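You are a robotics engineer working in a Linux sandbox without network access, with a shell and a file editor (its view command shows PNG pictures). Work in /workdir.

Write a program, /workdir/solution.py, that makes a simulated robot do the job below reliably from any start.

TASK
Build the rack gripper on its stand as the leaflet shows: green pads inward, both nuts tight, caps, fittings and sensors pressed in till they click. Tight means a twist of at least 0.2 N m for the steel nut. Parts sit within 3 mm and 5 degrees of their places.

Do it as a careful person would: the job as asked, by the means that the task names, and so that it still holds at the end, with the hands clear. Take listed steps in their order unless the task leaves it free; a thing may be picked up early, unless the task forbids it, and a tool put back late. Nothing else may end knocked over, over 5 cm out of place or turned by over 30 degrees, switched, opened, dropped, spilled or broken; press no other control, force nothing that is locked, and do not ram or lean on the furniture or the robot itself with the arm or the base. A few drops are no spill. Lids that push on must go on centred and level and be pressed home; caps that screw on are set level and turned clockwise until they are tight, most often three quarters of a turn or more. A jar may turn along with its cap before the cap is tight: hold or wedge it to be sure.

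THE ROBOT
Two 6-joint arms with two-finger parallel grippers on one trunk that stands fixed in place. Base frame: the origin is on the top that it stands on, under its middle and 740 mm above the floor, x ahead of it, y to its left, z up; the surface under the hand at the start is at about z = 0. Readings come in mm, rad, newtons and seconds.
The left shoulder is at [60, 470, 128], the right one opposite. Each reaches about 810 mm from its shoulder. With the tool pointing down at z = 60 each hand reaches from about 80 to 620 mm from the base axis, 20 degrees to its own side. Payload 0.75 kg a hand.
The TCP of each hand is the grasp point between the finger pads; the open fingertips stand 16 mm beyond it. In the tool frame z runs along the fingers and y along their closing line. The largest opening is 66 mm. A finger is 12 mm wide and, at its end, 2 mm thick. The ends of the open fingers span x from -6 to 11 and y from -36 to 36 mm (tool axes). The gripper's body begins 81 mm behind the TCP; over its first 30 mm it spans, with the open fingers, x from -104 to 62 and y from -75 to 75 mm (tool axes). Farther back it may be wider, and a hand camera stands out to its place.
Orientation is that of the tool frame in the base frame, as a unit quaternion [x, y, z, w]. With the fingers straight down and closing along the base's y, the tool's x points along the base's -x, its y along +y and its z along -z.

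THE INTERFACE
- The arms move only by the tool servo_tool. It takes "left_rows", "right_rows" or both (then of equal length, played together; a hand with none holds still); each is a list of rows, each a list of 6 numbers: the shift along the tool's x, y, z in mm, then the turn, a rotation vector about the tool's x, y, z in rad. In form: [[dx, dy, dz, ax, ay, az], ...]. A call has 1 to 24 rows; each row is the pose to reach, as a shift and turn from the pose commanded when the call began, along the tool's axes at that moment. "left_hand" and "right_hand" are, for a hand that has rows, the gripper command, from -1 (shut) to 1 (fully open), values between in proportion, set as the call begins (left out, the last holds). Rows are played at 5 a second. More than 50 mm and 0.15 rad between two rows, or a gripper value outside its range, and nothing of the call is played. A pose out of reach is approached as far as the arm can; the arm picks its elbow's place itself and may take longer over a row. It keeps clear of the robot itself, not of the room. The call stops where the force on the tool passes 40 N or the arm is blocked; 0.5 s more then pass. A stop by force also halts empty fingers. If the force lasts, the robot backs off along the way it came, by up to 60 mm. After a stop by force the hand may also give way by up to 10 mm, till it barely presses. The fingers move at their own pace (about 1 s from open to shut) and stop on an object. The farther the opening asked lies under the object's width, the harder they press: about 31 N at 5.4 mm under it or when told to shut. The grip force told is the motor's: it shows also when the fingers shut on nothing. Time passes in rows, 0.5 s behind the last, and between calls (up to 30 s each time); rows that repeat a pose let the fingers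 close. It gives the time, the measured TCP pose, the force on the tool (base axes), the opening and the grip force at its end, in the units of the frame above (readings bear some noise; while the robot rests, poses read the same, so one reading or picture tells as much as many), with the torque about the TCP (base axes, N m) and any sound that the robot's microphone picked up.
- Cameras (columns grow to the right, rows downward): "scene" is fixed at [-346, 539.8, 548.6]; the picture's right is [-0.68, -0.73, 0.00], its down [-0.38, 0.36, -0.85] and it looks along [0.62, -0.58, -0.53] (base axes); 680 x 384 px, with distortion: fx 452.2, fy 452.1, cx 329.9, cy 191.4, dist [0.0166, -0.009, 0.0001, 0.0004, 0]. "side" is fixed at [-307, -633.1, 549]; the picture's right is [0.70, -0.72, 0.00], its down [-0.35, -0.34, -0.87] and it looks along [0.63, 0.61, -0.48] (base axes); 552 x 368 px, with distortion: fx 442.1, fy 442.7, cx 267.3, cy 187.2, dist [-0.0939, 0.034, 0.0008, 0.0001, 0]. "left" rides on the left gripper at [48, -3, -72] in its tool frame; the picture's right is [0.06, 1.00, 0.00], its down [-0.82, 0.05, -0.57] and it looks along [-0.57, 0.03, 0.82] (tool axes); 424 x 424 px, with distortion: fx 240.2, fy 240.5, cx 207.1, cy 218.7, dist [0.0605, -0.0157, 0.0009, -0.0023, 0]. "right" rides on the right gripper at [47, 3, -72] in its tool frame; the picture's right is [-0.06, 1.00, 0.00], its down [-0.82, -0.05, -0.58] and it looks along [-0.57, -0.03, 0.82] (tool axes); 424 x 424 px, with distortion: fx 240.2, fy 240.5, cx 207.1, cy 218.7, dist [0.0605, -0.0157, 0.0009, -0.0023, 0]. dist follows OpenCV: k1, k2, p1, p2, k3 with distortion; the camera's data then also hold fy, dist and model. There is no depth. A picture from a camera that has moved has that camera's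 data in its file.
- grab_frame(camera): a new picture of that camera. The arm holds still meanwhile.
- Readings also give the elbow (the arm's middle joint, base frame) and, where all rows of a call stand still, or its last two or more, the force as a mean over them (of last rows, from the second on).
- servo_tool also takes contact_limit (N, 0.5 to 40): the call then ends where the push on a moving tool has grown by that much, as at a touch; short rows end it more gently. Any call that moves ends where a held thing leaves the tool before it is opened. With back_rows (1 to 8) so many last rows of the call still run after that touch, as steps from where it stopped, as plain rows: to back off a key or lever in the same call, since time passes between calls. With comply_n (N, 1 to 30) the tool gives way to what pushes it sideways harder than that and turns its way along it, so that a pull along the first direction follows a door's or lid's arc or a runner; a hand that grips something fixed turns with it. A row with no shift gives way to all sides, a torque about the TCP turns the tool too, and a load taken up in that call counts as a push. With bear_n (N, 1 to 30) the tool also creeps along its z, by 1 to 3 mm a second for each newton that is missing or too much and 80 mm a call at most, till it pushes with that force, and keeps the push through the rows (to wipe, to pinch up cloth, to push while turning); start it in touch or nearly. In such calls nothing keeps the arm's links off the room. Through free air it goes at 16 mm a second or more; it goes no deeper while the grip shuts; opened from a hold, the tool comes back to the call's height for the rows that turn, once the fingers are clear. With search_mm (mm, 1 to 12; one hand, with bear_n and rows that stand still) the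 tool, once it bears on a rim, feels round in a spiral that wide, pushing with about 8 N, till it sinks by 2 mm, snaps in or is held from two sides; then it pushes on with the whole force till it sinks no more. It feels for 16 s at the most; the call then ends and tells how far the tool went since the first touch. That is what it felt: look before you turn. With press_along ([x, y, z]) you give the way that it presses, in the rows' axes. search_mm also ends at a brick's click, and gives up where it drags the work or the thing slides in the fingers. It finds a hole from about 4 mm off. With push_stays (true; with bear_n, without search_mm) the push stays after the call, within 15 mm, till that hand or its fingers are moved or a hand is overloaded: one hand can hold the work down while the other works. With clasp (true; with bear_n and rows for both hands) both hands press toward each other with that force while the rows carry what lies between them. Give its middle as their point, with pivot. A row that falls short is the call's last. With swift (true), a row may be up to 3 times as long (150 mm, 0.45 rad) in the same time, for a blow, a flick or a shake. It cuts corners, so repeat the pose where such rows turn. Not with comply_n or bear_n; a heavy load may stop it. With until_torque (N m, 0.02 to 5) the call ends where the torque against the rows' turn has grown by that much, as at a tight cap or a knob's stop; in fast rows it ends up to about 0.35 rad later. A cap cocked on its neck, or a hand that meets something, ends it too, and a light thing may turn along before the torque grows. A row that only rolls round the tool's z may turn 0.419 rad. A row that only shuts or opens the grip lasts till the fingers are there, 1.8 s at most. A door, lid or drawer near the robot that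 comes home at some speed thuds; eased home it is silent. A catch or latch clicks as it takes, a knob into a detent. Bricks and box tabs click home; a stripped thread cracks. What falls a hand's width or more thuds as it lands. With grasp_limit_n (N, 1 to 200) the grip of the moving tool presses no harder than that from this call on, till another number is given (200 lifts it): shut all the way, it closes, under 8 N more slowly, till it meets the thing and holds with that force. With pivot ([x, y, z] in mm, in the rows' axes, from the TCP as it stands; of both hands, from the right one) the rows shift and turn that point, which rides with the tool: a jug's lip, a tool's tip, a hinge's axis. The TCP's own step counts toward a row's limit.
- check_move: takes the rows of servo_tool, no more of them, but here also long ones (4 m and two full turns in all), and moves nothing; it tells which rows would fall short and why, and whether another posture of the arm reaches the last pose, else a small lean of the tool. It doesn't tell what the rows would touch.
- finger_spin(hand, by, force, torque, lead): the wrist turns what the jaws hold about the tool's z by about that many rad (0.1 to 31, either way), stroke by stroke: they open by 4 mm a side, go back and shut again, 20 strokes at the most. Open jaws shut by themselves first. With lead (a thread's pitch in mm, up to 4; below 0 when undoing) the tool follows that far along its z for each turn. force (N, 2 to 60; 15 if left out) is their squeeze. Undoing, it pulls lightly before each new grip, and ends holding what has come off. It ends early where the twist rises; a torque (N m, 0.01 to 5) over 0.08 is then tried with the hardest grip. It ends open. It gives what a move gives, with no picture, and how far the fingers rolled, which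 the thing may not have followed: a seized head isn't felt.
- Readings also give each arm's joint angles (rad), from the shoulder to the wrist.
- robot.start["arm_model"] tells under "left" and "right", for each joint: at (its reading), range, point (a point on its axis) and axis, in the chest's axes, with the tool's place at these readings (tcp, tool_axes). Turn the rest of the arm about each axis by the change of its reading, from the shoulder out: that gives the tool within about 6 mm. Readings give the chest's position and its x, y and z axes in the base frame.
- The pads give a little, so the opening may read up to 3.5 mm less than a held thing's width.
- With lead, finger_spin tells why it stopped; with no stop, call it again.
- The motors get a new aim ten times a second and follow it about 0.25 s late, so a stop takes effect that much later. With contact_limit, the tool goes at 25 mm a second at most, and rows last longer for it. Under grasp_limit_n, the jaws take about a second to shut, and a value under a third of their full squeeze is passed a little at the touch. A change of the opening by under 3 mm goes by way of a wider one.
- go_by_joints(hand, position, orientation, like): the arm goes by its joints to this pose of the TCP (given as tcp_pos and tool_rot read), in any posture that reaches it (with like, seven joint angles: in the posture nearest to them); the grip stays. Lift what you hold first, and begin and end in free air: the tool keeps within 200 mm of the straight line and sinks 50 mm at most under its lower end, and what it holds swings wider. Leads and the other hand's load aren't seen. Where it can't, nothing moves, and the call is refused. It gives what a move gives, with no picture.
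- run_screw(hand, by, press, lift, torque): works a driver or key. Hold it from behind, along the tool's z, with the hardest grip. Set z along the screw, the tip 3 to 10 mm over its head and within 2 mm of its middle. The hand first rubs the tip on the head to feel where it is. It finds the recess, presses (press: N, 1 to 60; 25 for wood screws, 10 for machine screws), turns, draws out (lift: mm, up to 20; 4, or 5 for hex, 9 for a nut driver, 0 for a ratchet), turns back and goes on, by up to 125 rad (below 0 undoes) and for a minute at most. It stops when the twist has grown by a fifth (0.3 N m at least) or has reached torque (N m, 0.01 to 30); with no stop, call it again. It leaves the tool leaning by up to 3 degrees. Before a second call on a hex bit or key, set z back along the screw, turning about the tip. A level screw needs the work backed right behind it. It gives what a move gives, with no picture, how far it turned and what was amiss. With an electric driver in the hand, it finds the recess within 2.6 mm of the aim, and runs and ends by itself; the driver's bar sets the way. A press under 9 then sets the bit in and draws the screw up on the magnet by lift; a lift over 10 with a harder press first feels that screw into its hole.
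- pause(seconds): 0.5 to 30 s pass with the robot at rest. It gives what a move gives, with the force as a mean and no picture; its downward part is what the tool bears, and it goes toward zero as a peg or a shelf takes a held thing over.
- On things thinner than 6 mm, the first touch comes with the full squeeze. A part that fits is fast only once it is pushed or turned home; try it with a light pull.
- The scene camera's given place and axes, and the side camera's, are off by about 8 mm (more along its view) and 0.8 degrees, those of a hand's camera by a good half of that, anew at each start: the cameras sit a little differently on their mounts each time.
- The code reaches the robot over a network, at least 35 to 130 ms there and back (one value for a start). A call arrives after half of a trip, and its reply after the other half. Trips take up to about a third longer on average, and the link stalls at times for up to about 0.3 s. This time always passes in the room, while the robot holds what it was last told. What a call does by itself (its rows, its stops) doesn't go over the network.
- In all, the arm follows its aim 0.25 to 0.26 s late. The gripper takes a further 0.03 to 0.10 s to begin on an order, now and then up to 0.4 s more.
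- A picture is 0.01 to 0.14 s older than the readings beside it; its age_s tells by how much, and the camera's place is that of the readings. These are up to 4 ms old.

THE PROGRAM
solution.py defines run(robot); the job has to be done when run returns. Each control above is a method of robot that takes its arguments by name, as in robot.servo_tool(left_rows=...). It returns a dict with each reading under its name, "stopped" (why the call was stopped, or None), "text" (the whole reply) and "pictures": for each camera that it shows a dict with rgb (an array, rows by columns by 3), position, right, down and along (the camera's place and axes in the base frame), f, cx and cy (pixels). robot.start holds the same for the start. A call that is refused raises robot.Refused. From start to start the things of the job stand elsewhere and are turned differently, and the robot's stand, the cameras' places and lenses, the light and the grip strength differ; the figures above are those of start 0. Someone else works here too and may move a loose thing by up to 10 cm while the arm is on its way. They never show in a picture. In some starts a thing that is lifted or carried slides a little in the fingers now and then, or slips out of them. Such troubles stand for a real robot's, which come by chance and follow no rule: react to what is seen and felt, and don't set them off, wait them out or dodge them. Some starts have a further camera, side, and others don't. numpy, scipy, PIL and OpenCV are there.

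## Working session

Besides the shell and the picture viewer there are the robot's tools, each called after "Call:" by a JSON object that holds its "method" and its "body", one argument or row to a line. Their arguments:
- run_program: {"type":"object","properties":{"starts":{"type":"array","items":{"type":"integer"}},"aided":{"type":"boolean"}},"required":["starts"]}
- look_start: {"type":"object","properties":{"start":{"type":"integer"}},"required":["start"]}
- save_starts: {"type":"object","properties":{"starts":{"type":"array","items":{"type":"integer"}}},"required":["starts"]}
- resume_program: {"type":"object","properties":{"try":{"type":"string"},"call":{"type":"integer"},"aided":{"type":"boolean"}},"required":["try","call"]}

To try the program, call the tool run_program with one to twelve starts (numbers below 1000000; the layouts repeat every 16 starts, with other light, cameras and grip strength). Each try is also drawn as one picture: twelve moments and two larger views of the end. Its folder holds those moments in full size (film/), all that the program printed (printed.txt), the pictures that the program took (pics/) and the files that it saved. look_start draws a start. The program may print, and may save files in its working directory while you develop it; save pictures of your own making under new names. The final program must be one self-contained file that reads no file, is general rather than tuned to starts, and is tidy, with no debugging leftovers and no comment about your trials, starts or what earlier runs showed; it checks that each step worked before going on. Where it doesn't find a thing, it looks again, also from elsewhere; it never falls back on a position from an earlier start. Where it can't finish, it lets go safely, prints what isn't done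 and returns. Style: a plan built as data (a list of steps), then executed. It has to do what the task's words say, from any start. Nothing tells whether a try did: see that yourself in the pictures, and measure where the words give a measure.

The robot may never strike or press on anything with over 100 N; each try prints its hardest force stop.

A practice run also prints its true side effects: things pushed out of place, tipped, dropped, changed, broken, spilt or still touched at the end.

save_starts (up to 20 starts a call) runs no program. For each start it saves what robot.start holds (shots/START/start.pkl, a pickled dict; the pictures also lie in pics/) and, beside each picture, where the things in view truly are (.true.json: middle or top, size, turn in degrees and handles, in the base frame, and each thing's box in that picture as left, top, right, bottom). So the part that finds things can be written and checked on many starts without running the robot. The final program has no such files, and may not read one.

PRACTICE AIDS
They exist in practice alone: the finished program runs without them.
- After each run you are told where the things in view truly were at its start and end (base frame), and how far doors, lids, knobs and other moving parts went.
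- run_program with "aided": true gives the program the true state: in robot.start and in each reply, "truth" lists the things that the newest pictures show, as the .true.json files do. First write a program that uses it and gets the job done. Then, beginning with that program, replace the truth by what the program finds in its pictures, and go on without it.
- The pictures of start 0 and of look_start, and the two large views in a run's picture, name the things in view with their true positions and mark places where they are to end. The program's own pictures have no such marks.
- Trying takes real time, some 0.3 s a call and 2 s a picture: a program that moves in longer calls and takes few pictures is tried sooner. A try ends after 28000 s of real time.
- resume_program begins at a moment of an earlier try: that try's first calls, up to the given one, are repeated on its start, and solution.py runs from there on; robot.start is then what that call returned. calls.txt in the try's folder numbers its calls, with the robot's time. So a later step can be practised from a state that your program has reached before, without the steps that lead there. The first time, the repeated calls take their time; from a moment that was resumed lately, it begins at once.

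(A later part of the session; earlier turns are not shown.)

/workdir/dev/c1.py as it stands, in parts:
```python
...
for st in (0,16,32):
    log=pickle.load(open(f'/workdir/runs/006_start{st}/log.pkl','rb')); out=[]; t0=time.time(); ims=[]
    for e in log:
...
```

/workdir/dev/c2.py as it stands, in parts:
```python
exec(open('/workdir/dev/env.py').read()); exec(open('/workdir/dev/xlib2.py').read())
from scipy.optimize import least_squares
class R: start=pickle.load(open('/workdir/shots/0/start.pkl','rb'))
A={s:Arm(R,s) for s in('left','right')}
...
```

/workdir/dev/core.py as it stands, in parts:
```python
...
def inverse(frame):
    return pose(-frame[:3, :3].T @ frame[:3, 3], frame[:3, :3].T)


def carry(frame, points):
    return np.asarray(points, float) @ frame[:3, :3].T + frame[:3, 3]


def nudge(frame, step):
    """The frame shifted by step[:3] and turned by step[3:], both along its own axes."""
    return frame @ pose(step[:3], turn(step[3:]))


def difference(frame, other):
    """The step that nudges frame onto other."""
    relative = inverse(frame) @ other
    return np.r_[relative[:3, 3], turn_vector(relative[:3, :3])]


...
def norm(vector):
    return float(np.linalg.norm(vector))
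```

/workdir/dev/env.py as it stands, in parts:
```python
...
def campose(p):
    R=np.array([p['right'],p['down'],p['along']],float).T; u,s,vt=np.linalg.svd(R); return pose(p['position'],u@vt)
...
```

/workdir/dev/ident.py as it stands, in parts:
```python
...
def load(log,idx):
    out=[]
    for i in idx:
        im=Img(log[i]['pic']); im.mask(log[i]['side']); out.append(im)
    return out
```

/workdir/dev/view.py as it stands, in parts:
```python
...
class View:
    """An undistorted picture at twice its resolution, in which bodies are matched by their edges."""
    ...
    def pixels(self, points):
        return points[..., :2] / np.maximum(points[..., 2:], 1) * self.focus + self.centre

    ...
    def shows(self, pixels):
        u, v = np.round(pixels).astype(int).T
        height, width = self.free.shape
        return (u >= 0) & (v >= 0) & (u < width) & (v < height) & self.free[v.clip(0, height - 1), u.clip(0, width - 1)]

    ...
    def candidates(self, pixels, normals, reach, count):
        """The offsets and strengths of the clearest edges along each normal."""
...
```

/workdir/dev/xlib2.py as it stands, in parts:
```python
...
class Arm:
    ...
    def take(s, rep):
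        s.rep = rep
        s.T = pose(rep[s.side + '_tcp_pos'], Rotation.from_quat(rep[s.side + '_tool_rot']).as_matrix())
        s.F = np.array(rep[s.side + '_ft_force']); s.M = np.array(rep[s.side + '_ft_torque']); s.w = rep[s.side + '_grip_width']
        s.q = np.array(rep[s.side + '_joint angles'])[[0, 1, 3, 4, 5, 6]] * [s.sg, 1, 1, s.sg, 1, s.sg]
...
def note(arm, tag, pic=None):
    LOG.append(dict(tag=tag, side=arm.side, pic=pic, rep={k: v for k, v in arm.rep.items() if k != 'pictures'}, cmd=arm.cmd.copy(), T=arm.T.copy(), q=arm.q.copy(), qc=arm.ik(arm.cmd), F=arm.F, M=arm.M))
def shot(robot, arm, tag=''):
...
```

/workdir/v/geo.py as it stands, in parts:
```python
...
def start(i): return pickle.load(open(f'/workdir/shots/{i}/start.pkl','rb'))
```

View /workdir/v/a.png

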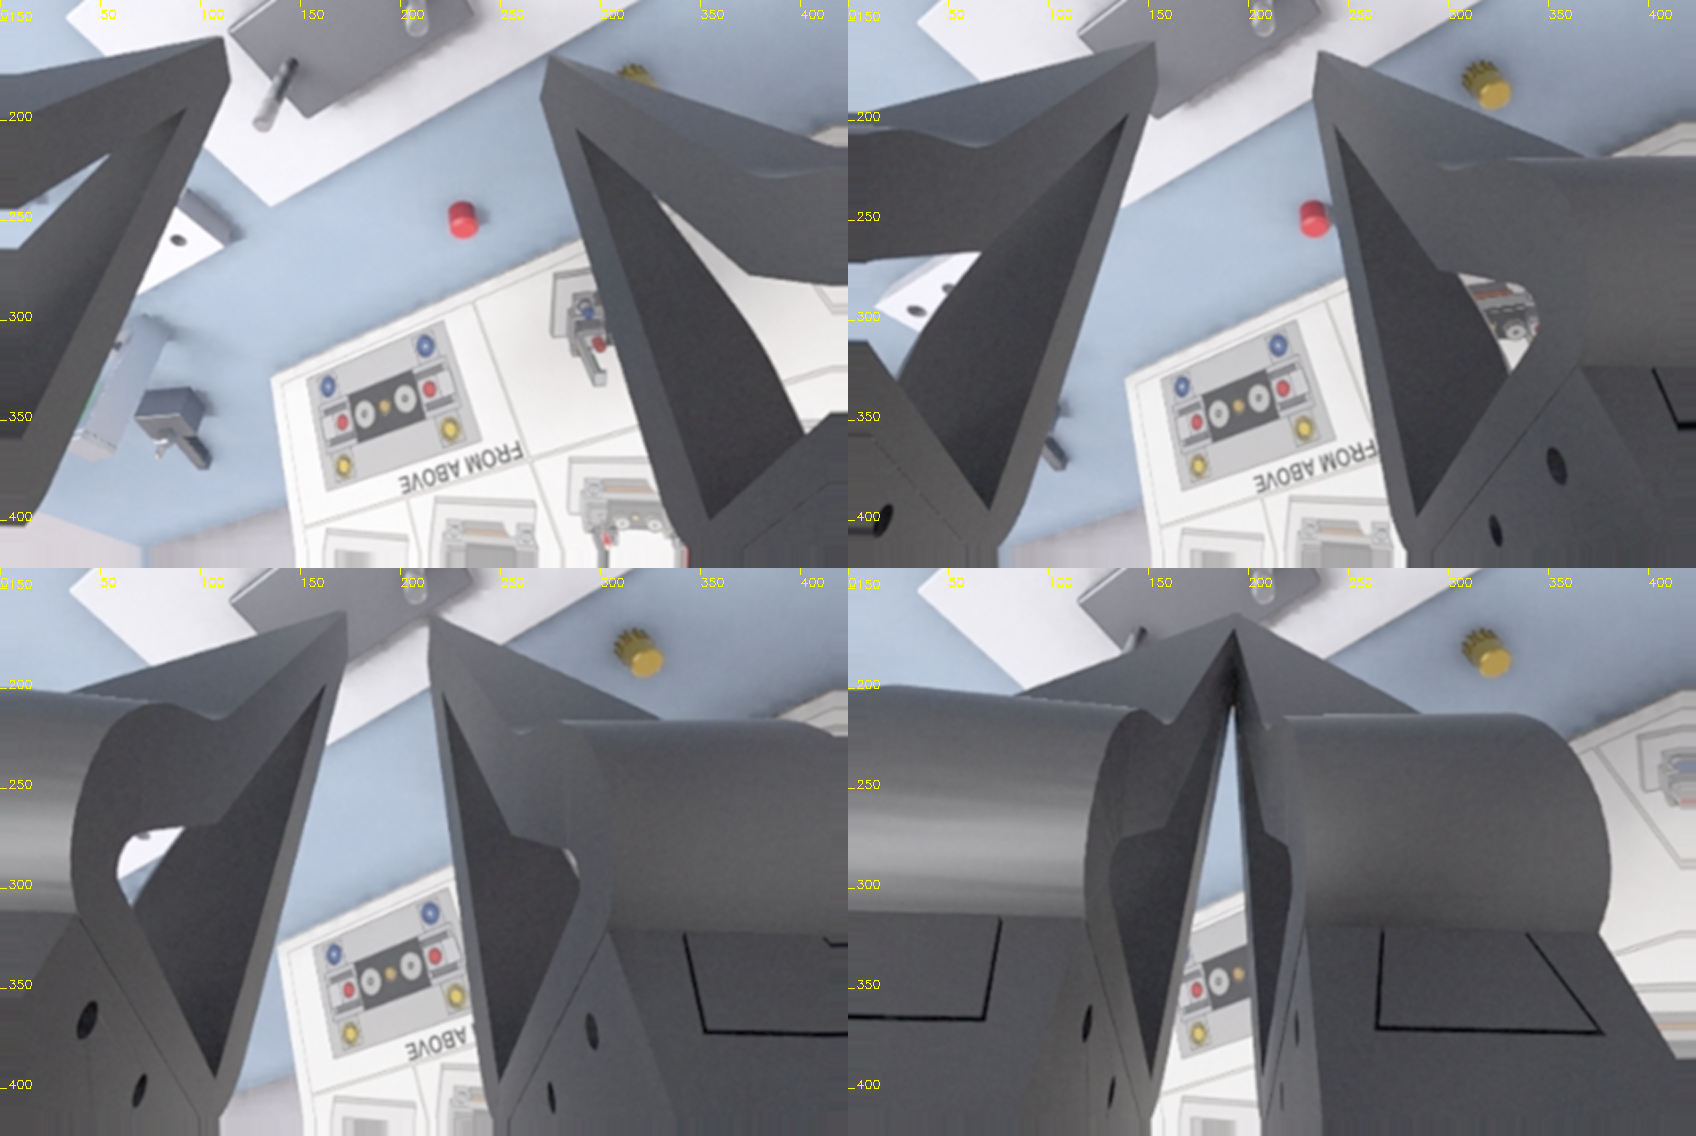

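```bash
cd /workdir; cat > dev/f2.py <<'E'
exec(open('/workdir/dev/env.py').read()); exec(open('/workdir/dev/xlib2.py').read())
from scipy.optimize import least_squares
class R: start=pickle.load(open('/workdir/shots/0/start.pkl','rb'))
A={s:Arm(R,s) for s in('left','right')}
MOUNT={s:inverse(A[s].T)@campose(R.start['pictures'][s]) for s in A}
BA={(0,'left'):([0.4,-1.96,-2.92],[.13,.6,.2]),(0,'right'):([.84,2.63,4.92],[-.02,-.47,-.32]),(16,'left'):([6.41,2.86,-3.3],[-.3,.53,.11]),(16,'right'):([.15,-1.12,-.6],[-.08,.05,.03]),(32,'left'):([-1.15,-4.37,-2.23],[.29,-.1,-.15]),(32,'right'):([.1,3.25,1.42],[-.36,-.32,-.23])}
M0={k:nudge(MOUNT[k[1]],np.r_[v[0],np.radians(v[1])]) for k,v in BA.items()}
data=[]
for st in (0,16,32):
    log=pickle.load(open(f'/workdir/runs/006_start{st}/log.pkl','rb'))
    for s in A:
        es=[e for e in log if e['side']==s and e['tag']=='cal'][:3]+[e for e in log if e['side']==s and e['tag']=='grip']
        data+=[((st,s),e['rep'][s+'_grip_width'],View(e['pic'])) for e in es]
v=data[0][2]; M=M0[16,'left']
def tri(obs):
    def f(p): return np.concatenate([v.pixels(carry(inverse(M),[p[0],k*(w/2+p[1]),p[2]]))-uv for k,w,uv in obs])
    s=least_squares(f,[0,0,0.]); return s.x,np.abs(s.fun).max()
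P={}
for n,o in dict(A=[(-1,66,(111,158.5)),(1,66,(274.5,167.5)),(-1,33,(152.5,160.5)),(1,33,(235,165)),(-1,17,(172.5,161.5)),(1,17,(215,164))],
  B=[(-1,66,(115.5,180)),(1,66,(270,188.5)),(-1,33,(155,181.5)),(1,33,(232,186.5)),(-1,17,(174,183.5)),(1,17,(213.5,185))],
  F=[(-1,66,(93,194)),(1,66,(288.5,204)),(-1,33,(139.5,197)),(1,33,(243.5,202)),(-1,17,(162.5,197.5)),(1,17,(221.5,201))],
  G=[(1,66,(354.5,399)),(-1,33,(70.5,395.5)),(1,33,(284,398.5)),(-1,17,(107.5,395.5)),(1,17,(249,397.5))],
  C=[(1,66,(333,388)),(-1,66,(18,388)),(-1,33,(91,388)),(1,33,(273,390)),(-1,17,(122,388)),(1,17,(242.5,390))],
  D=[(-1,17,(33,202)),(1,17,(331,215.5)),(-1,0,(83,203)),(1,0,(287,213))],
  neck=[(-1,17,(109,216)),(1,17,(260,222)),(-1,33,(64,214)),(1,33,(300,223)),(1,66,(385,228))],
  hump=[(-1,17,(84,207)),(1,17,(280,216)),(-1,0,(145,211)),(1,0,(218,214))],
  humpend=[(1,0,(338,213))],
  root=[(-1,17,(39,315)),(1,17,(304,321)),(-1,0,(119,316)),(1,0,(228,320)),(1,33,(366,323))],
  ).items(): P[n],r=tri(o); print(n,P[n],round(r,1))
# segments refined on edges
seg=np.array([[P['A'],P['B']],[P['B'],P['C']],[P['F'],P['G']],[P['A']+[0,1.5,0],[22,14,-25]]])
def pts(seg,w):
    t=[np.linspace(.15,.85,6),np.linspace(.03,.95,24),np.linspace(.1,.9,12),np.linspace(.05,.7,14)]
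    p=np.concatenate([s[0]+tt[:,None]*(s[1]-s[0]) for s,tt in zip(seg,t)]); d=np.concatenate([np.tile((s[1]-s[0])/norm(s[1]-s[0]),(len(tt),1)) for s,tt in zip(seg,t)])
    p=p+[0,w/2,0]; return np.r_[p,p*[1,-1,1]],np.r_[d,d*[1,-1,1]]
f=lambda x:np.array([ (lambda a,b,q:np.cross(np.r_[b-a,0],np.r_[q-a,0])[2]/norm(b-a))(*v.pixels(carry(inverse(M),np.array([seg[3,0],[x[0],x[1],-25]])*[1,k,1]+[0,k*w/2,0])),np.array(q)) for k,w,q in [(-1,17,(33,202)),(1,17,(331,215.5)),(-1,0,(83,203)),(1,0,(287,213)),(1,66,(404,215)),(-1,66,(10,177))]])
s=least_squares(f,[22,14]); print(s.x,s.fun); seg[3,1,:2]=s.x
keys=list(M0); Ms=dict(M0)
for reach in (5,3,2,2,1.5):
    obs=[]
    for k,w,vv in data:
        p,d=pts(seg,w); I=inverse(Ms[k]); uv=vv.pixels(carry(I,p)); t=vv.pixels(carry(I,p+.1*d))-uv; n=t[:,::-1]*[-1,1]/np.linalg.norm(t,axis=1)[:,None]
        o,s=vv.candidates(uv,n,reach,1); obs.append((uv+o*n,n,s[:,0]*vv.shows(uv)*(w>5)))
    def res(x):
        sg=seg+x[:24].reshape(4,2,3); r=[x[:24]*0.05]
        for j,k in enumerate(keys): r.append(difference(M0[k],nudge(Ms[k],x[24+6*j:][:6]))/([1]*3+[.003]*3))
        for (k,w,vv),(q,n,s) in zip(data,obs):
            j=keys.index(k); p,_=pts(sg,w); r.append(((vv.pixels(carry(inverse(nudge(Ms[k],x[24+6*j:][:6])),p))-q)*n).sum(1)*s)
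        return np.concatenate(r)
    s=least_squares(res,np.zeros(24+36),loss='soft_l1',f_scale=.4,x_scale='jac',max_nfev=8); seg=seg+s.x[:24].reshape(4,2,3)
    for j,k in enumerate(keys): Ms[k]=nudge(Ms[k],s.x[24+6*j:][:6])
print(np.median(np.abs(s.fun[s.fun!=0]))); print(seg)
for k in keys: d=difference(M0[k],Ms[k]); print(k,d[:3],np.degrees(d[3:]),Ms[k][:3,3])
for s in A: print(s,MOUNT[s])
E
python3 dev/f2.py
```

```text
A [ 8.74  0.05 15.82] 1.0
B [-0.75 -0.12 15.68] 0.7
F [ 2.22  2.1  -1.82] 0.6
G [-17.29   7.32 -55.31] 1.3
C [-23.66   6.57 -51.51] 3.0
D [ 22.92  18.33 -39.8 ] 0.9
neck [ 20.4    5.57 -39.5 ] 2.2
hump [ 28.1    4.99 -48.67] 1.6
humpend [ 1.33 52.46 -4.98] 0.0
root [ 21.5    6.24 -60.45] 3.5
[15.71 21.61] [ 2.7  -0.86  0.03  2.2   3.55  1.86]
0.07096723025051115
[[[ 11.24   0.03  16.13]
  [ -1.69  -0.12  15.81]]

 [[  1.05  -0.7   22.5 ]
  [-17.92   4.56 -29.82]]

 [[ -0.78   2.68  -9.8 ]
  [-19.04   7.77 -60.17]]

 [[  9.84   4.56   9.7 ]
  [ 17.76  22.11 -30.18]]]
(0, 'left') [0.16 0.08 0.07] [ 0.04  0.06 -0.04] [ 49.93  -4.1  -73.12]
(0, 'right') [-0.03 -0.26  0.02] [-0.02  0.01 -0.15] [ 42.8    4.48 -69.69]
(16, 'left') [ 0.21  0.3  -0.24] [-0.    0.04 -0.06] [ 46.56   2.16 -76.58]
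(16, 'right') [ 0.22  0.09 -0.55] [-0.01 -0.12 -0.08] [ 49.11   4.43 -72.71]
(32, 'left') [-0.14  0.15  0.19] [ 0.03  0.13 -0.16] [ 51.28  -6.04 -71.12]
(32, 'right') [-0.04 -0.6   0.39] [-0.05  0.13 -0.3 ] [ 44.42   3.83 -72.4 ]
left [[  0.06  -0.82  -0.57  46.73]
 [  1.     0.05   0.03  -4.48]
 [  0.    -0.57   0.82 -71.87]
 [  0.     0.     0.     1.  ]]
right [[ -0.06  -0.82  -0.57  47.63]
 [  1.    -0.05  -0.04   3.97]
 [  0.    -0.58   0.82 -72.36]
 [  0.     0.     0.     1.  ]]
```

```bash
cd /workdir; ls -la . dev v runs; wc -l dev/*.py
```

```text
.:
total 40
drwxr-xr-x  8 agent agent 4096 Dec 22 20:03 .
drwxr-xr-x 22 root  root  4096 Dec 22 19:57 ..
drwxr-xr-x  2 agent agent 4096 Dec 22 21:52 dev
drwxr-xr-x  2 agent agent 4096 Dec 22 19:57 pics
drwxr-xr-x  9 agent agent 4096 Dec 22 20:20 runs
drwxr-xr-x 18 agent agent 4096 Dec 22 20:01 shots
-rw-r--r--  1 agent agent 6805 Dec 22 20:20 solution.py
drwxr-xr-x  3 agent agent 4096 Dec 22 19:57 start0
drwxr-xr-x  2 agent agent 4096 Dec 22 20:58 v

dev:
total 100
drwxr-xr-x 2 agent agent 4096 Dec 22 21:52 .
drwxr-xr-x 8 agent agent 4096 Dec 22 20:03 ..
-rw-r--r-- 1 agent agent 1102 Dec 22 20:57 c1.py
-rw-r--r-- 1 agent agent 2516 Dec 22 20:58 c2.py
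-rw-r--r-- 1 agent agent 1547 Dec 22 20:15 core.py
-rw-r--r-- 1 agent agent 1634 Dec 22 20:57 env.py
-rw-r--r-- 1 agent agent  789 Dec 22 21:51 f1.py
-rw-r--r-- 1 agent agent 4157 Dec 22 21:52 f2.py
-rw-r--r-- 1 agent agent 2153 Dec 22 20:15 i1.py
-rw-r--r-- 1 agent agent  712 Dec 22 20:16 i2.py
-rw-r--r-- 1 agent agent 1878 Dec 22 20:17 i3.py
-rw-r--r-- 1 agent agent 5632 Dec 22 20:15 ident.py
-rw-r--r-- 1 agent agent  782 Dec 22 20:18 k1.py
-rw-r--r-- 1 agent agent 1215 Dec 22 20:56 k2.py
-rw-r--r-- 1 agent agent 5406 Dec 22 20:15 shape.py
-rw-r--r-- 1 agent agent 8880 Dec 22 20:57 view.py
-rw-r--r-- 1 agent agent 2222 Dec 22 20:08 x1.py
-rw-r--r-- 1 agent agent 1977 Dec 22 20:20 x2.py
-rw-r--r-- 1 agent agent 2664 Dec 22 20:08 xlib.py
-rw-r--r-- 1 agent agent 3281 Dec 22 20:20 xlib2.py

runs:
total 36
drwxr-xr-x 9 agent agent 4096 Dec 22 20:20 .
drwxr-xr-x 8 agent agent 4096 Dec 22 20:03 ..
drwxr-xr-x 3 agent agent 4096 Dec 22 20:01 002_start1
drwxr-xr-x 4 agent agent 4096 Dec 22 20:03 003_start0
drwxr-xr-x 4 agent agent 4096 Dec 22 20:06 004_start0
drwxr-xr-x 4 agent agent 4096 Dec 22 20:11 005_start0
drwxr-xr-x 4 agent agent 4096 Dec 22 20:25 006_start0
drwxr-xr-x 4 agent agent 4096 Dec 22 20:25 006_start16
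drwxr-xr-x 4 agent agent 4096 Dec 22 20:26 006_start32

v:
total 23776
drwxr-xr-x 2 agent agent    4096 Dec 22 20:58 .
drwxr-xr-x 8 agent agent    4096 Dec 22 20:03 ..
-rw-r--r-- 1 agent agent 1796594 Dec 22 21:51 a.png
-rw-r--r-- 1 agent agent 2869513 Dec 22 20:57 a0.png
-rw-r--r-- 1 agent agent 2841192 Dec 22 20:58 a16.png
-rw-r--r-- 1 agent agent 2728566 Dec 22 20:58 a32.png
-rw-r--r-- 1 agent agent  843562 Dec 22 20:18 b.png
-rw-r--r-- 1 agent agent 2507821 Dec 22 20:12 c.png
-rw-r--r-- 1 agent agent  285445 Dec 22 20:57 cal0.pkl
-rw-r--r-- 1 agent agent  285354 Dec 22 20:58 cal16.pkl
-rw-r--r-- 1 agent agent  285464 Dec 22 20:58 cal32.pkl
-rw-r--r-- 1 agent agent    1006 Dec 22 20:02 geo.py
-rw-r--r-- 1 agent agent 1142319 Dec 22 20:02 left.png
-rw-r--r-- 1 agent agent     831 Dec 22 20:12 lm.py
-rw-r--r-- 1 agent agent     703 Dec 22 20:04 m.py
-rw-r--r-- 1 agent agent     619 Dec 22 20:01 mont.py
-rw-r--r-- 1 agent agent 1224470 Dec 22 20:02 right.png
-rw-r--r-- 1 agent agent 1242725 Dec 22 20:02 scene.png
-rw-r--r-- 1 agent agent 1441055 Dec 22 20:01 scenes0.png
-rw-r--r-- 1 agent agent 1516352 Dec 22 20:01 scenes1.png
-rw-r--r-- 1 agent agent 1614777 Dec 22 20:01 scenes2.png
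-rw-r--r-- 1 agent agent 1663452 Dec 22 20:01 scenes3.png
-rw-r--r-- 1 agent agent     451 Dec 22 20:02 tab.py
   18 dev/c1.py
   36 dev/c2.py
   64 dev/core.py
   26 dev/env.py
   12 dev/f1.py
   54 dev/f2.py
   29 dev/i1.py
    9 dev/i2.py
   23 dev/i3.py
   88 dev/ident.py
   13 dev/k1.py
   16 dev/k2.py
   98 dev/shape.py
  146 dev/view.py
   30 dev/x1.py
   38 dev/x2.py
   46 dev/xlib.py
   49 dev/xlib2.py
  795 total
```

```bash
cd /workdir; cat dev/core.py dev/shape.py dev/view.py
```

```text
import numpy as np
import cv2
from scipy.spatial.transform import Rotation


# ---------------------------------------------------------------- geometry

def turn(vector):
    return cv2.Rodrigues(np.asarray(vector, float))[0]


def turn_vector(rotation):
    return Rotation.from_matrix(rotation).as_rotvec()


def about(axis, degrees):
    return turn(np.eye(3)["xyz".index(axis)] * np.radians(degrees))


def pose(position=(0, 0, 0), rotation=None):
    result = np.eye(4)
    result[:3, 3] = position
    if rotation is not None:
        result[:3, :3] = rotation
    return result


def upright(x, y, z=0.0, yaw=0.0):
    return pose((x, y, z), about("z", yaw))


def inverse(frame):
    return pose(-frame[:3, :3].T @ frame[:3, 3], frame[:3, :3].T)


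def carry(frame, points):
    return np.asarray(points, float) @ frame[:3, :3].T + frame[:3, 3]


def nudge(frame, step):
    """The frame shifted by step[:3] and turned by step[3:], both along its own axes."""
    return frame @ pose(step[:3], turn(step[3:]))


def difference(frame, other):
    """The step that nudges frame onto other."""
    relative = inverse(frame) @ other
    return np.r_[relative[:3, 3], turn_vector(relative[:3, :3])]


def yaw_of(frame):
    return np.degrees(np.arctan2(frame[1, 0] - frame[0, 1], frame[0, 0] + frame[1, 1]))


def tilt_of(frame):
    return np.degrees(np.arccos(np.clip(frame[2, 2], -1, 1)))


def wrap(degrees, period=360.0):
    return (degrees + period / 2) % period - period / 2


def norm(vector):
    return float(np.linalg.norm(vector))


# ---------------------------------------------------------------- shapes

def box(x0, x1, y0, y1, z0, z1):
    return ("box", x0, x1, y0, y1, z0, z1)


def slab(length, width, z0, z1, x=0.0, y=0.0):
    return box(x - length / 2, x + length / 2, y - width / 2, y + width / 2, z0, z1)


def rod(diameter, z0, z1, x=0.0, y=0.0):
    return ("rod", x, y, diameter / 2, z0, z1)


class Shape:
    """A body made of boxes and upright rods, with the edges that it shows to a camera."""

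    def __init__(self, solids, marks=(), step=2.5, like=None):
        self.boxes = np.array([s[1:] for s in solids if s[0] == "box"], float).reshape(-1, 6)
        self.rods = np.array([s[1:] for s in solids if s[0] == "rod"], float).reshape(-1, 5)
        self.counts = []
        self.like, self.step = like, step
        points, tangents, across = [], [], []
        for outline, is_mark in [(s, False) for s in solids] + [(m, True) for m in marks]:
            for p, t, a in self._edges(outline, is_mark):
                points.append(p)
                tangents.append(t)
                across.append(a * (not is_mark))
        points, tangents, across = map(np.concatenate, (points, tangents, across))
        other = np.cross(tangents, across)
        filled = sum(self.holds(points + 0.1 * (i * across + j * other)).astype(int) for i in (-1, 1) for j in (-1, 1))
        self.keep = (filled % 2 == 1) | ~across.any(1) if like is None else like.keep
        self.points, self.tangents = points[self.keep], tangents[self.keep]
        flanks = [np.c_[np.tile(r[:3], (len(t), 1)), r[3] + t * (r[4] - r[3])]
                  for r in self.rods for t in [self._spread(r[4] - r[3], 0.6)]]
        self.flanks = np.concatenate(flanks) if flanks else np.zeros((0, 4))
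        self.low, self.high = points.min(0), points.max(0)

    def _spread(self, length, share=1.0):
        count = max(1, round(length / (self.step * share))) if self.like is None else self.like.counts[len(self.counts)]
        self.counts.append(count)
        return (np.arange(count) + 0.5) / count

    def _edges(self, outline, top_only):
        if outline[0] == "rod":
            _, x, y, radius, z0, z1 = outline
            for z in (z1,) if top_only else (z0, z1):
                angle = 2 * np.pi * self._spread(max(2 * np.pi * radius, 12 * self.step * 0.6), 0.6)
                out = np.c_[np.cos(angle), np.sin(angle), 0 * angle]
                yield [x, y, z] + radius * out, np.cross([0, 0, 1.0], out), out
            return
        limits = np.reshape(outline[1:], (3, 2)).astype(float)
        for axis in (0, 1) if top_only else (0, 1, 2):
            first, second = [k for k in range(3) if k != axis]
            for i in (0, 1):
                for j in (1,) if top_only else (0, 1):
                    t = self._spread(limits[axis, 1] - limits[axis, 0])
                    p = np.zeros((len(t), 3))
                    p[:, axis] = limits[axis, 0] + t * (limits[axis, 1] - limits[axis, 0])
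                    p[:, first], p[:, second] = limits[first, i], limits[second, j]
                    yield p, np.tile(np.eye(3)[axis], (len(t), 1)), np.tile(np.eye(3)[first], (len(t), 1))

    def gap(self, points):
        """Distance of points from the body, zero inside it."""
        p = points[:, None]
        outside = np.maximum(np.maximum(self.boxes[:, 0::2] - p, p - self.boxes[:, 1::2]), 0)
        radial = np.linalg.norm(p[..., :2] - self.rods[:, :2], axis=2) - self.rods[:, 2]
        axial = np.maximum(self.rods[:, 3] - p[..., 2], p[..., 2] - self.rods[:, 4])
        return np.c_[np.linalg.norm(outside, axis=2), np.hypot(np.maximum(radial, 0), np.maximum(axial, 0))].min(1)

    def holds(self, points):
        return self.gap(points) == 0

    def hides(self, points, eye, grow=-0.2):
        """Which points lie behind the body, grown by some mm, as seen from the eye."""
        start, way = points[:, None], (eye - points)[:, None] + 1e-9
        a, b = (self.boxes[:, 0::2] - grow - start) / way, (self.boxes[:, 1::2] + grow - start) / way
        hidden = (np.maximum(np.minimum(a, b).max(2), 0) < np.minimum(np.maximum(a, b).min(2), 1)).any(1)
        offset = start[..., :2] - self.rods[:, :2]
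        square = (way[..., :2] ** 2).sum(2)
        middle = -(offset * way[..., :2]).sum(2) / square
        half = np.sqrt(np.maximum(middle ** 2 - ((offset ** 2).sum(2) - (self.rods[:, 2] + grow) ** 2) / square, 0))
        a, b = (self.rods[:, 3] - grow - start[..., 2]) / way[..., 2], (self.rods[:, 4] + grow - start[..., 2]) / way[..., 2]
        enter = np.maximum(np.maximum(middle - half, np.minimum(a, b)), 0)
        leave = np.minimum(np.minimum(middle + half, np.maximum(a, b)), 1)
        return hidden | (enter < leave).any(1)

    def outline(self, eye):
        """All edge points and their tangents, the flanks of the rods as seen from the eye included."""
        toward = eye[:2] - self.flanks[:, :2]
        angle = np.arctan2(toward[:, 1], toward[:, 0])
        side = np.arccos(np.minimum(self.flanks[:, 2] / (np.linalg.norm(toward, axis=1) + 1e-9), 1))
        flanks = [np.c_[self.flanks[:, :2] + self.flanks[:, 2:3] * np.c_[np.cos(a), np.sin(a)], self.flanks[:, 3]]
                  for a in (angle - side, angle + side)]
        return (np.concatenate([self.points] + flanks),
                np.concatenate([self.tangents, np.tile([0, 0, 1.0], (2 * len(self.flanks), 1))]))


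# ---------------------------------------------------------------- pictures

def spread(shift, degrees):
    """The information matrix of a pose known within these shifts (mm) and turns (degrees) along its own axes."""
    return np.diag(1 / np.r_[np.broadcast_to(shift, 3), np.radians(np.broadcast_to(degrees, 3))] ** 2)


class Match:
    """Where a body lies in a camera's frame, how exactly the picture tells that, and how well its edges agree."""

    def __init__(self, frame, information, score, count):
        self.frame, self.information, self.score, self.count = frame, information, score, count


class View:
    """An undistorted picture at twice its resolution, in which bodies are matched by their edges."""

    BINS = 12

    def __init__(self, picture):
        height, width = picture["rgb"].shape[:2]
        self.focus = np.array([picture["f"], picture.get("fy", picture["f"])], float)
        self.centre = np.array([picture["cx"], picture["cy"]], float)
        lens = np.array([[self.focus[0], 0, self.centre[0]], [0, self.focus[1], self.centre[1]], [0, 0, 1]])
        u, v = cv2.initUndistortRectifyMap(lens, np.array(picture.get("dist", np.zeros(5)), float), None,
                                           np.diag([2, 2, 1.0]) @ lens, (2 * width, 2 * height), cv2.CV_32FC1)
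        fine = cv2.remap(picture["rgb"].astype(np.float32), u, v, cv2.INTER_CUBIC, borderMode=cv2.BORDER_REPLICATE)
        self.inside = ((u > 1) & (v > 1) & (u < width - 2) & (v < height - 2))[::2, ::2]
        self.free = self.inside.copy()
        fine = cv2.GaussianBlur(fine, (0, 0), 1.1)
        self.rgb = np.ascontiguousarray(fine[::2, ::2])
        du, dv = cv2.Sobel(fine, -1, 1, 0, scale=0.25), cv2.Sobel(fine, -1, 0, 1, scale=0.25)
        total = np.ones((1, 3), np.float32)
        self.tensor = cv2.merge([cv2.transform(a * b, total) for a, b in ((du, du), (du, dv), (dv, dv))])
        self.noise = float(np.sqrt(np.median(self.tensor[::7, ::7, 0] + self.tensor[::7, ::7, 2]))) + 0.3
        self._responses = None

    def pixels(self, points):
        return points[..., :2] / np.maximum(points[..., 2:], 1) * self.focus + self.centre

    def rays(self, pixels):
        flat = (np.asarray(pixels, float) - self.centre) / self.focus
        return np.concatenate([flat, np.ones(flat.shape[:-1] + (1,))], -1)

    def shows(self, pixels):
        u, v = np.round(pixels).astype(int).T
        height, width = self.free.shape
        return (u >= 0) & (v >= 0) & (u < width) & (v < height) & self.free[v.clip(0, height - 1), u.clip(0, width - 1)]

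    def strength(self, tensor, normals):
        """How clearly the picture has an edge across these normals, from 0 to 1, and its slope."""
        across = np.maximum(tensor[..., 0] * normals[..., 0] ** 2 + tensor[..., 2] * normals[..., 1] ** 2
                            + 2 * tensor[..., 1] * normals[..., 0] * normals[..., 1], 0)
        aligned = across / (tensor[..., 0] + tensor[..., 2] + 1e-3)
        return across / (across + (2.5 * self.noise + 1) ** 2) * aligned ** 4, np.sqrt(across)

    def edges(self, shape, frame, screens=()):
        """The edge points of a body that the camera sees, with their pixels and normals."""
        eye = inverse(frame)[:3, 3]
        points, tangents = shape.outline(eye)
        seen = carry(frame, points)
        pixels = self.pixels(seen)
        along = self.pixels(seen + 0.1 * tangents @ frame[:3, :3].T) - pixels
        length = np.linalg.norm(along, axis=1)
        keep = np.flatnonzero(self.shows(pixels) & (seen[:, 2] > 20) & (length * seen[:, 2] > 0.03 * self.focus[0]))
        keep = keep[~shape.hides(points[keep], eye)]
        for screen, place, grow in screens:
            back = inverse(place)
            keep = keep[~screen.hides(carry(back, seen[keep]), back[:3, 3], grow)]
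        return points[keep], pixels[keep], along[keep, ::-1] * [-1, 1] / length[keep, None]

    def candidates(self, pixels, normals, reach, count):
        """The offsets and strengths of the clearest edges along each normal."""
        steps = np.arange(-reach - 0.5, reach + 0.51, 0.5)
        lines = pixels[:, None] + steps[:, None] * normals[:, None]
        at = (2 * lines).astype(np.float32)
        strength, slope = self.strength(cv2.remap(self.tensor, at[..., 0], at[..., 1], cv2.INTER_LINEAR), normals[:, None])
        before, here, after = slope[:, :-2], slope[:, 1:-1], slope[:, 2:]
        peak = (here >= before) & (here > after) & self.shows(lines[:, 1:-1].reshape(-1, 2)).reshape(here.shape)
        offsets = steps[1:-1] + 0.25 * (before - after) / np.minimum(before - 2 * here + after, -1e-6) * peak
        strength = strength[:, 1:-1] * peak
        best = np.argsort(-strength, axis=1)[:, :count]
        return np.take_along_axis(offsets, best, 1), np.take_along_axis(strength, best, 1)

    def slopes(self, frame, points, normals):
        """How far each edge point moves along its normal for each of the six nudges of the frame."""
        seen = carry(frame, points)
        pull = normals * self.focus / seen[:, 2:]
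        pull = np.c_[pull, -(pull * seen[:, :2]).sum(1) / seen[:, 2]] @ frame[:3, :3]
        return np.c_[pull, np.cross(points, pull)]

    def responses(self):
        if self._responses is None:
            tensor = cv2.GaussianBlur(self.tensor, (0, 0), 1.0)[::2, ::2]
            angles = np.pi * np.arange(self.BINS) / self.BINS
            self._responses = np.array([
                cv2.GaussianBlur(self.strength(tensor, np.array([np.cos(a), np.sin(a)], np.float32))[0] * self.free, (0, 0), 1.0)
                for a in angles], np.float32)
        return self._responses

    def slide(self, shape, frame, reach, screens=()):
        """Slides a body's outline over the picture; gives the best score and the frame that has it."""
        _, pixels, normals = self.edges(shape, frame, screens)
        if len(pixels) < 12:
            return 0.0, frame
        pick = np.linspace(0, len(pixels) - 1, min(len(pixels), 160)).astype(int)
        bins = np.round(np.arctan2(normals[pick, 1], normals[pick, 0]) * self.BINS / np.pi).astype(int) % self.BINS
        responses = self.responses()
        height, width = responses.shape[1:]
        total = np.zeros((2 * reach + 1, 2 * reach + 1), np.float32)
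        for k, (u, v) in zip(bins, np.round(pixels[pick]).astype(int)):
            u0, v0, u1, v1 = max(u - reach, 0), max(v - reach, 0), min(u + reach + 1, width), min(v + reach + 1, height)
            total[v0 - v + reach:v1 - v + reach, u0 - u + reach:u1 - u + reach] += responses[k, v0:v1, u0:u1]
        v, u = np.unravel_index(total.argmax(), total.shape)
        old, new = self.rays([pixels.mean(0), pixels.mean(0) + (u - reach, v - reach)])
        return float(total[v, u]) / len(pick), pose(rotation=turn(np.cross(old / norm(old), new / norm(new)))) @ frame

    def match(self, shape, guess, prior, screens=(), start=None, reaches=(8, 3, 2), tries=48):
        """Fits a body to the picture near a guess of its frame, of which prior is the information matrix."""
        frame = guess if start is None else start
        random = np.random.default_rng(0)
        for round_, reach in enumerate(reaches):
            points, pixels, normals = self.edges(shape, frame, screens)
            if len(points) < 12:
                return Match(guess, np.zeros((6, 6)), 0.0, 0)
            offsets, strengths = self.candidates(pixels, normals, reach, 5 if reach > 3 else 2)
            slopes = self.slopes(frame, points, normals)
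            share = 1 / np.sqrt(1 + (len(points) / 60) ** 2)
            back = difference(frame, guess)
            steps = np.zeros((1, 6))
            if round_ == 0 and tries > 1:
                within = np.linalg.inv(prior + slopes.T @ slopes / len(points) / (0.45 * reach) ** 2)
                steps = np.r_[steps, random.standard_normal((tries - 1, 6)) @ np.linalg.cholesky(within).T]
            squares = (slopes[:, :, None] * slopes[:, None]).reshape(-1, 36)
            for blur in np.geomspace(max(0.3 * reach, 0.5), 0.5, 7 if round_ == 0 else 4):
                misses = offsets - (steps @ slopes.T)[..., None]
                near = strengths * np.exp(-0.5 * (misses / blur) ** 2)
                weights = near / (near.sum(2, keepdims=True) + 0.2) * share / blur ** 2
                information = (weights.sum(2) @ squares).reshape(-1, 6, 6)
                steps = np.linalg.solve(information + prior, ((weights * offsets).sum(2) @ slopes + prior @ back)[..., None])[..., 0]
            scores = (strengths * np.exp(-0.5 * ((offsets - (steps @ slopes.T)[..., None]) / 0.7) ** 2)).max(2).mean(1)
            best = np.argmax(scores * len(points) * share - 0.25 * (((steps - back) @ prior) * (steps - back)).sum(1))
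            frame = nudge(frame, steps[best])
        return Match(frame, information[best], float(scores[best]), len(points))
```

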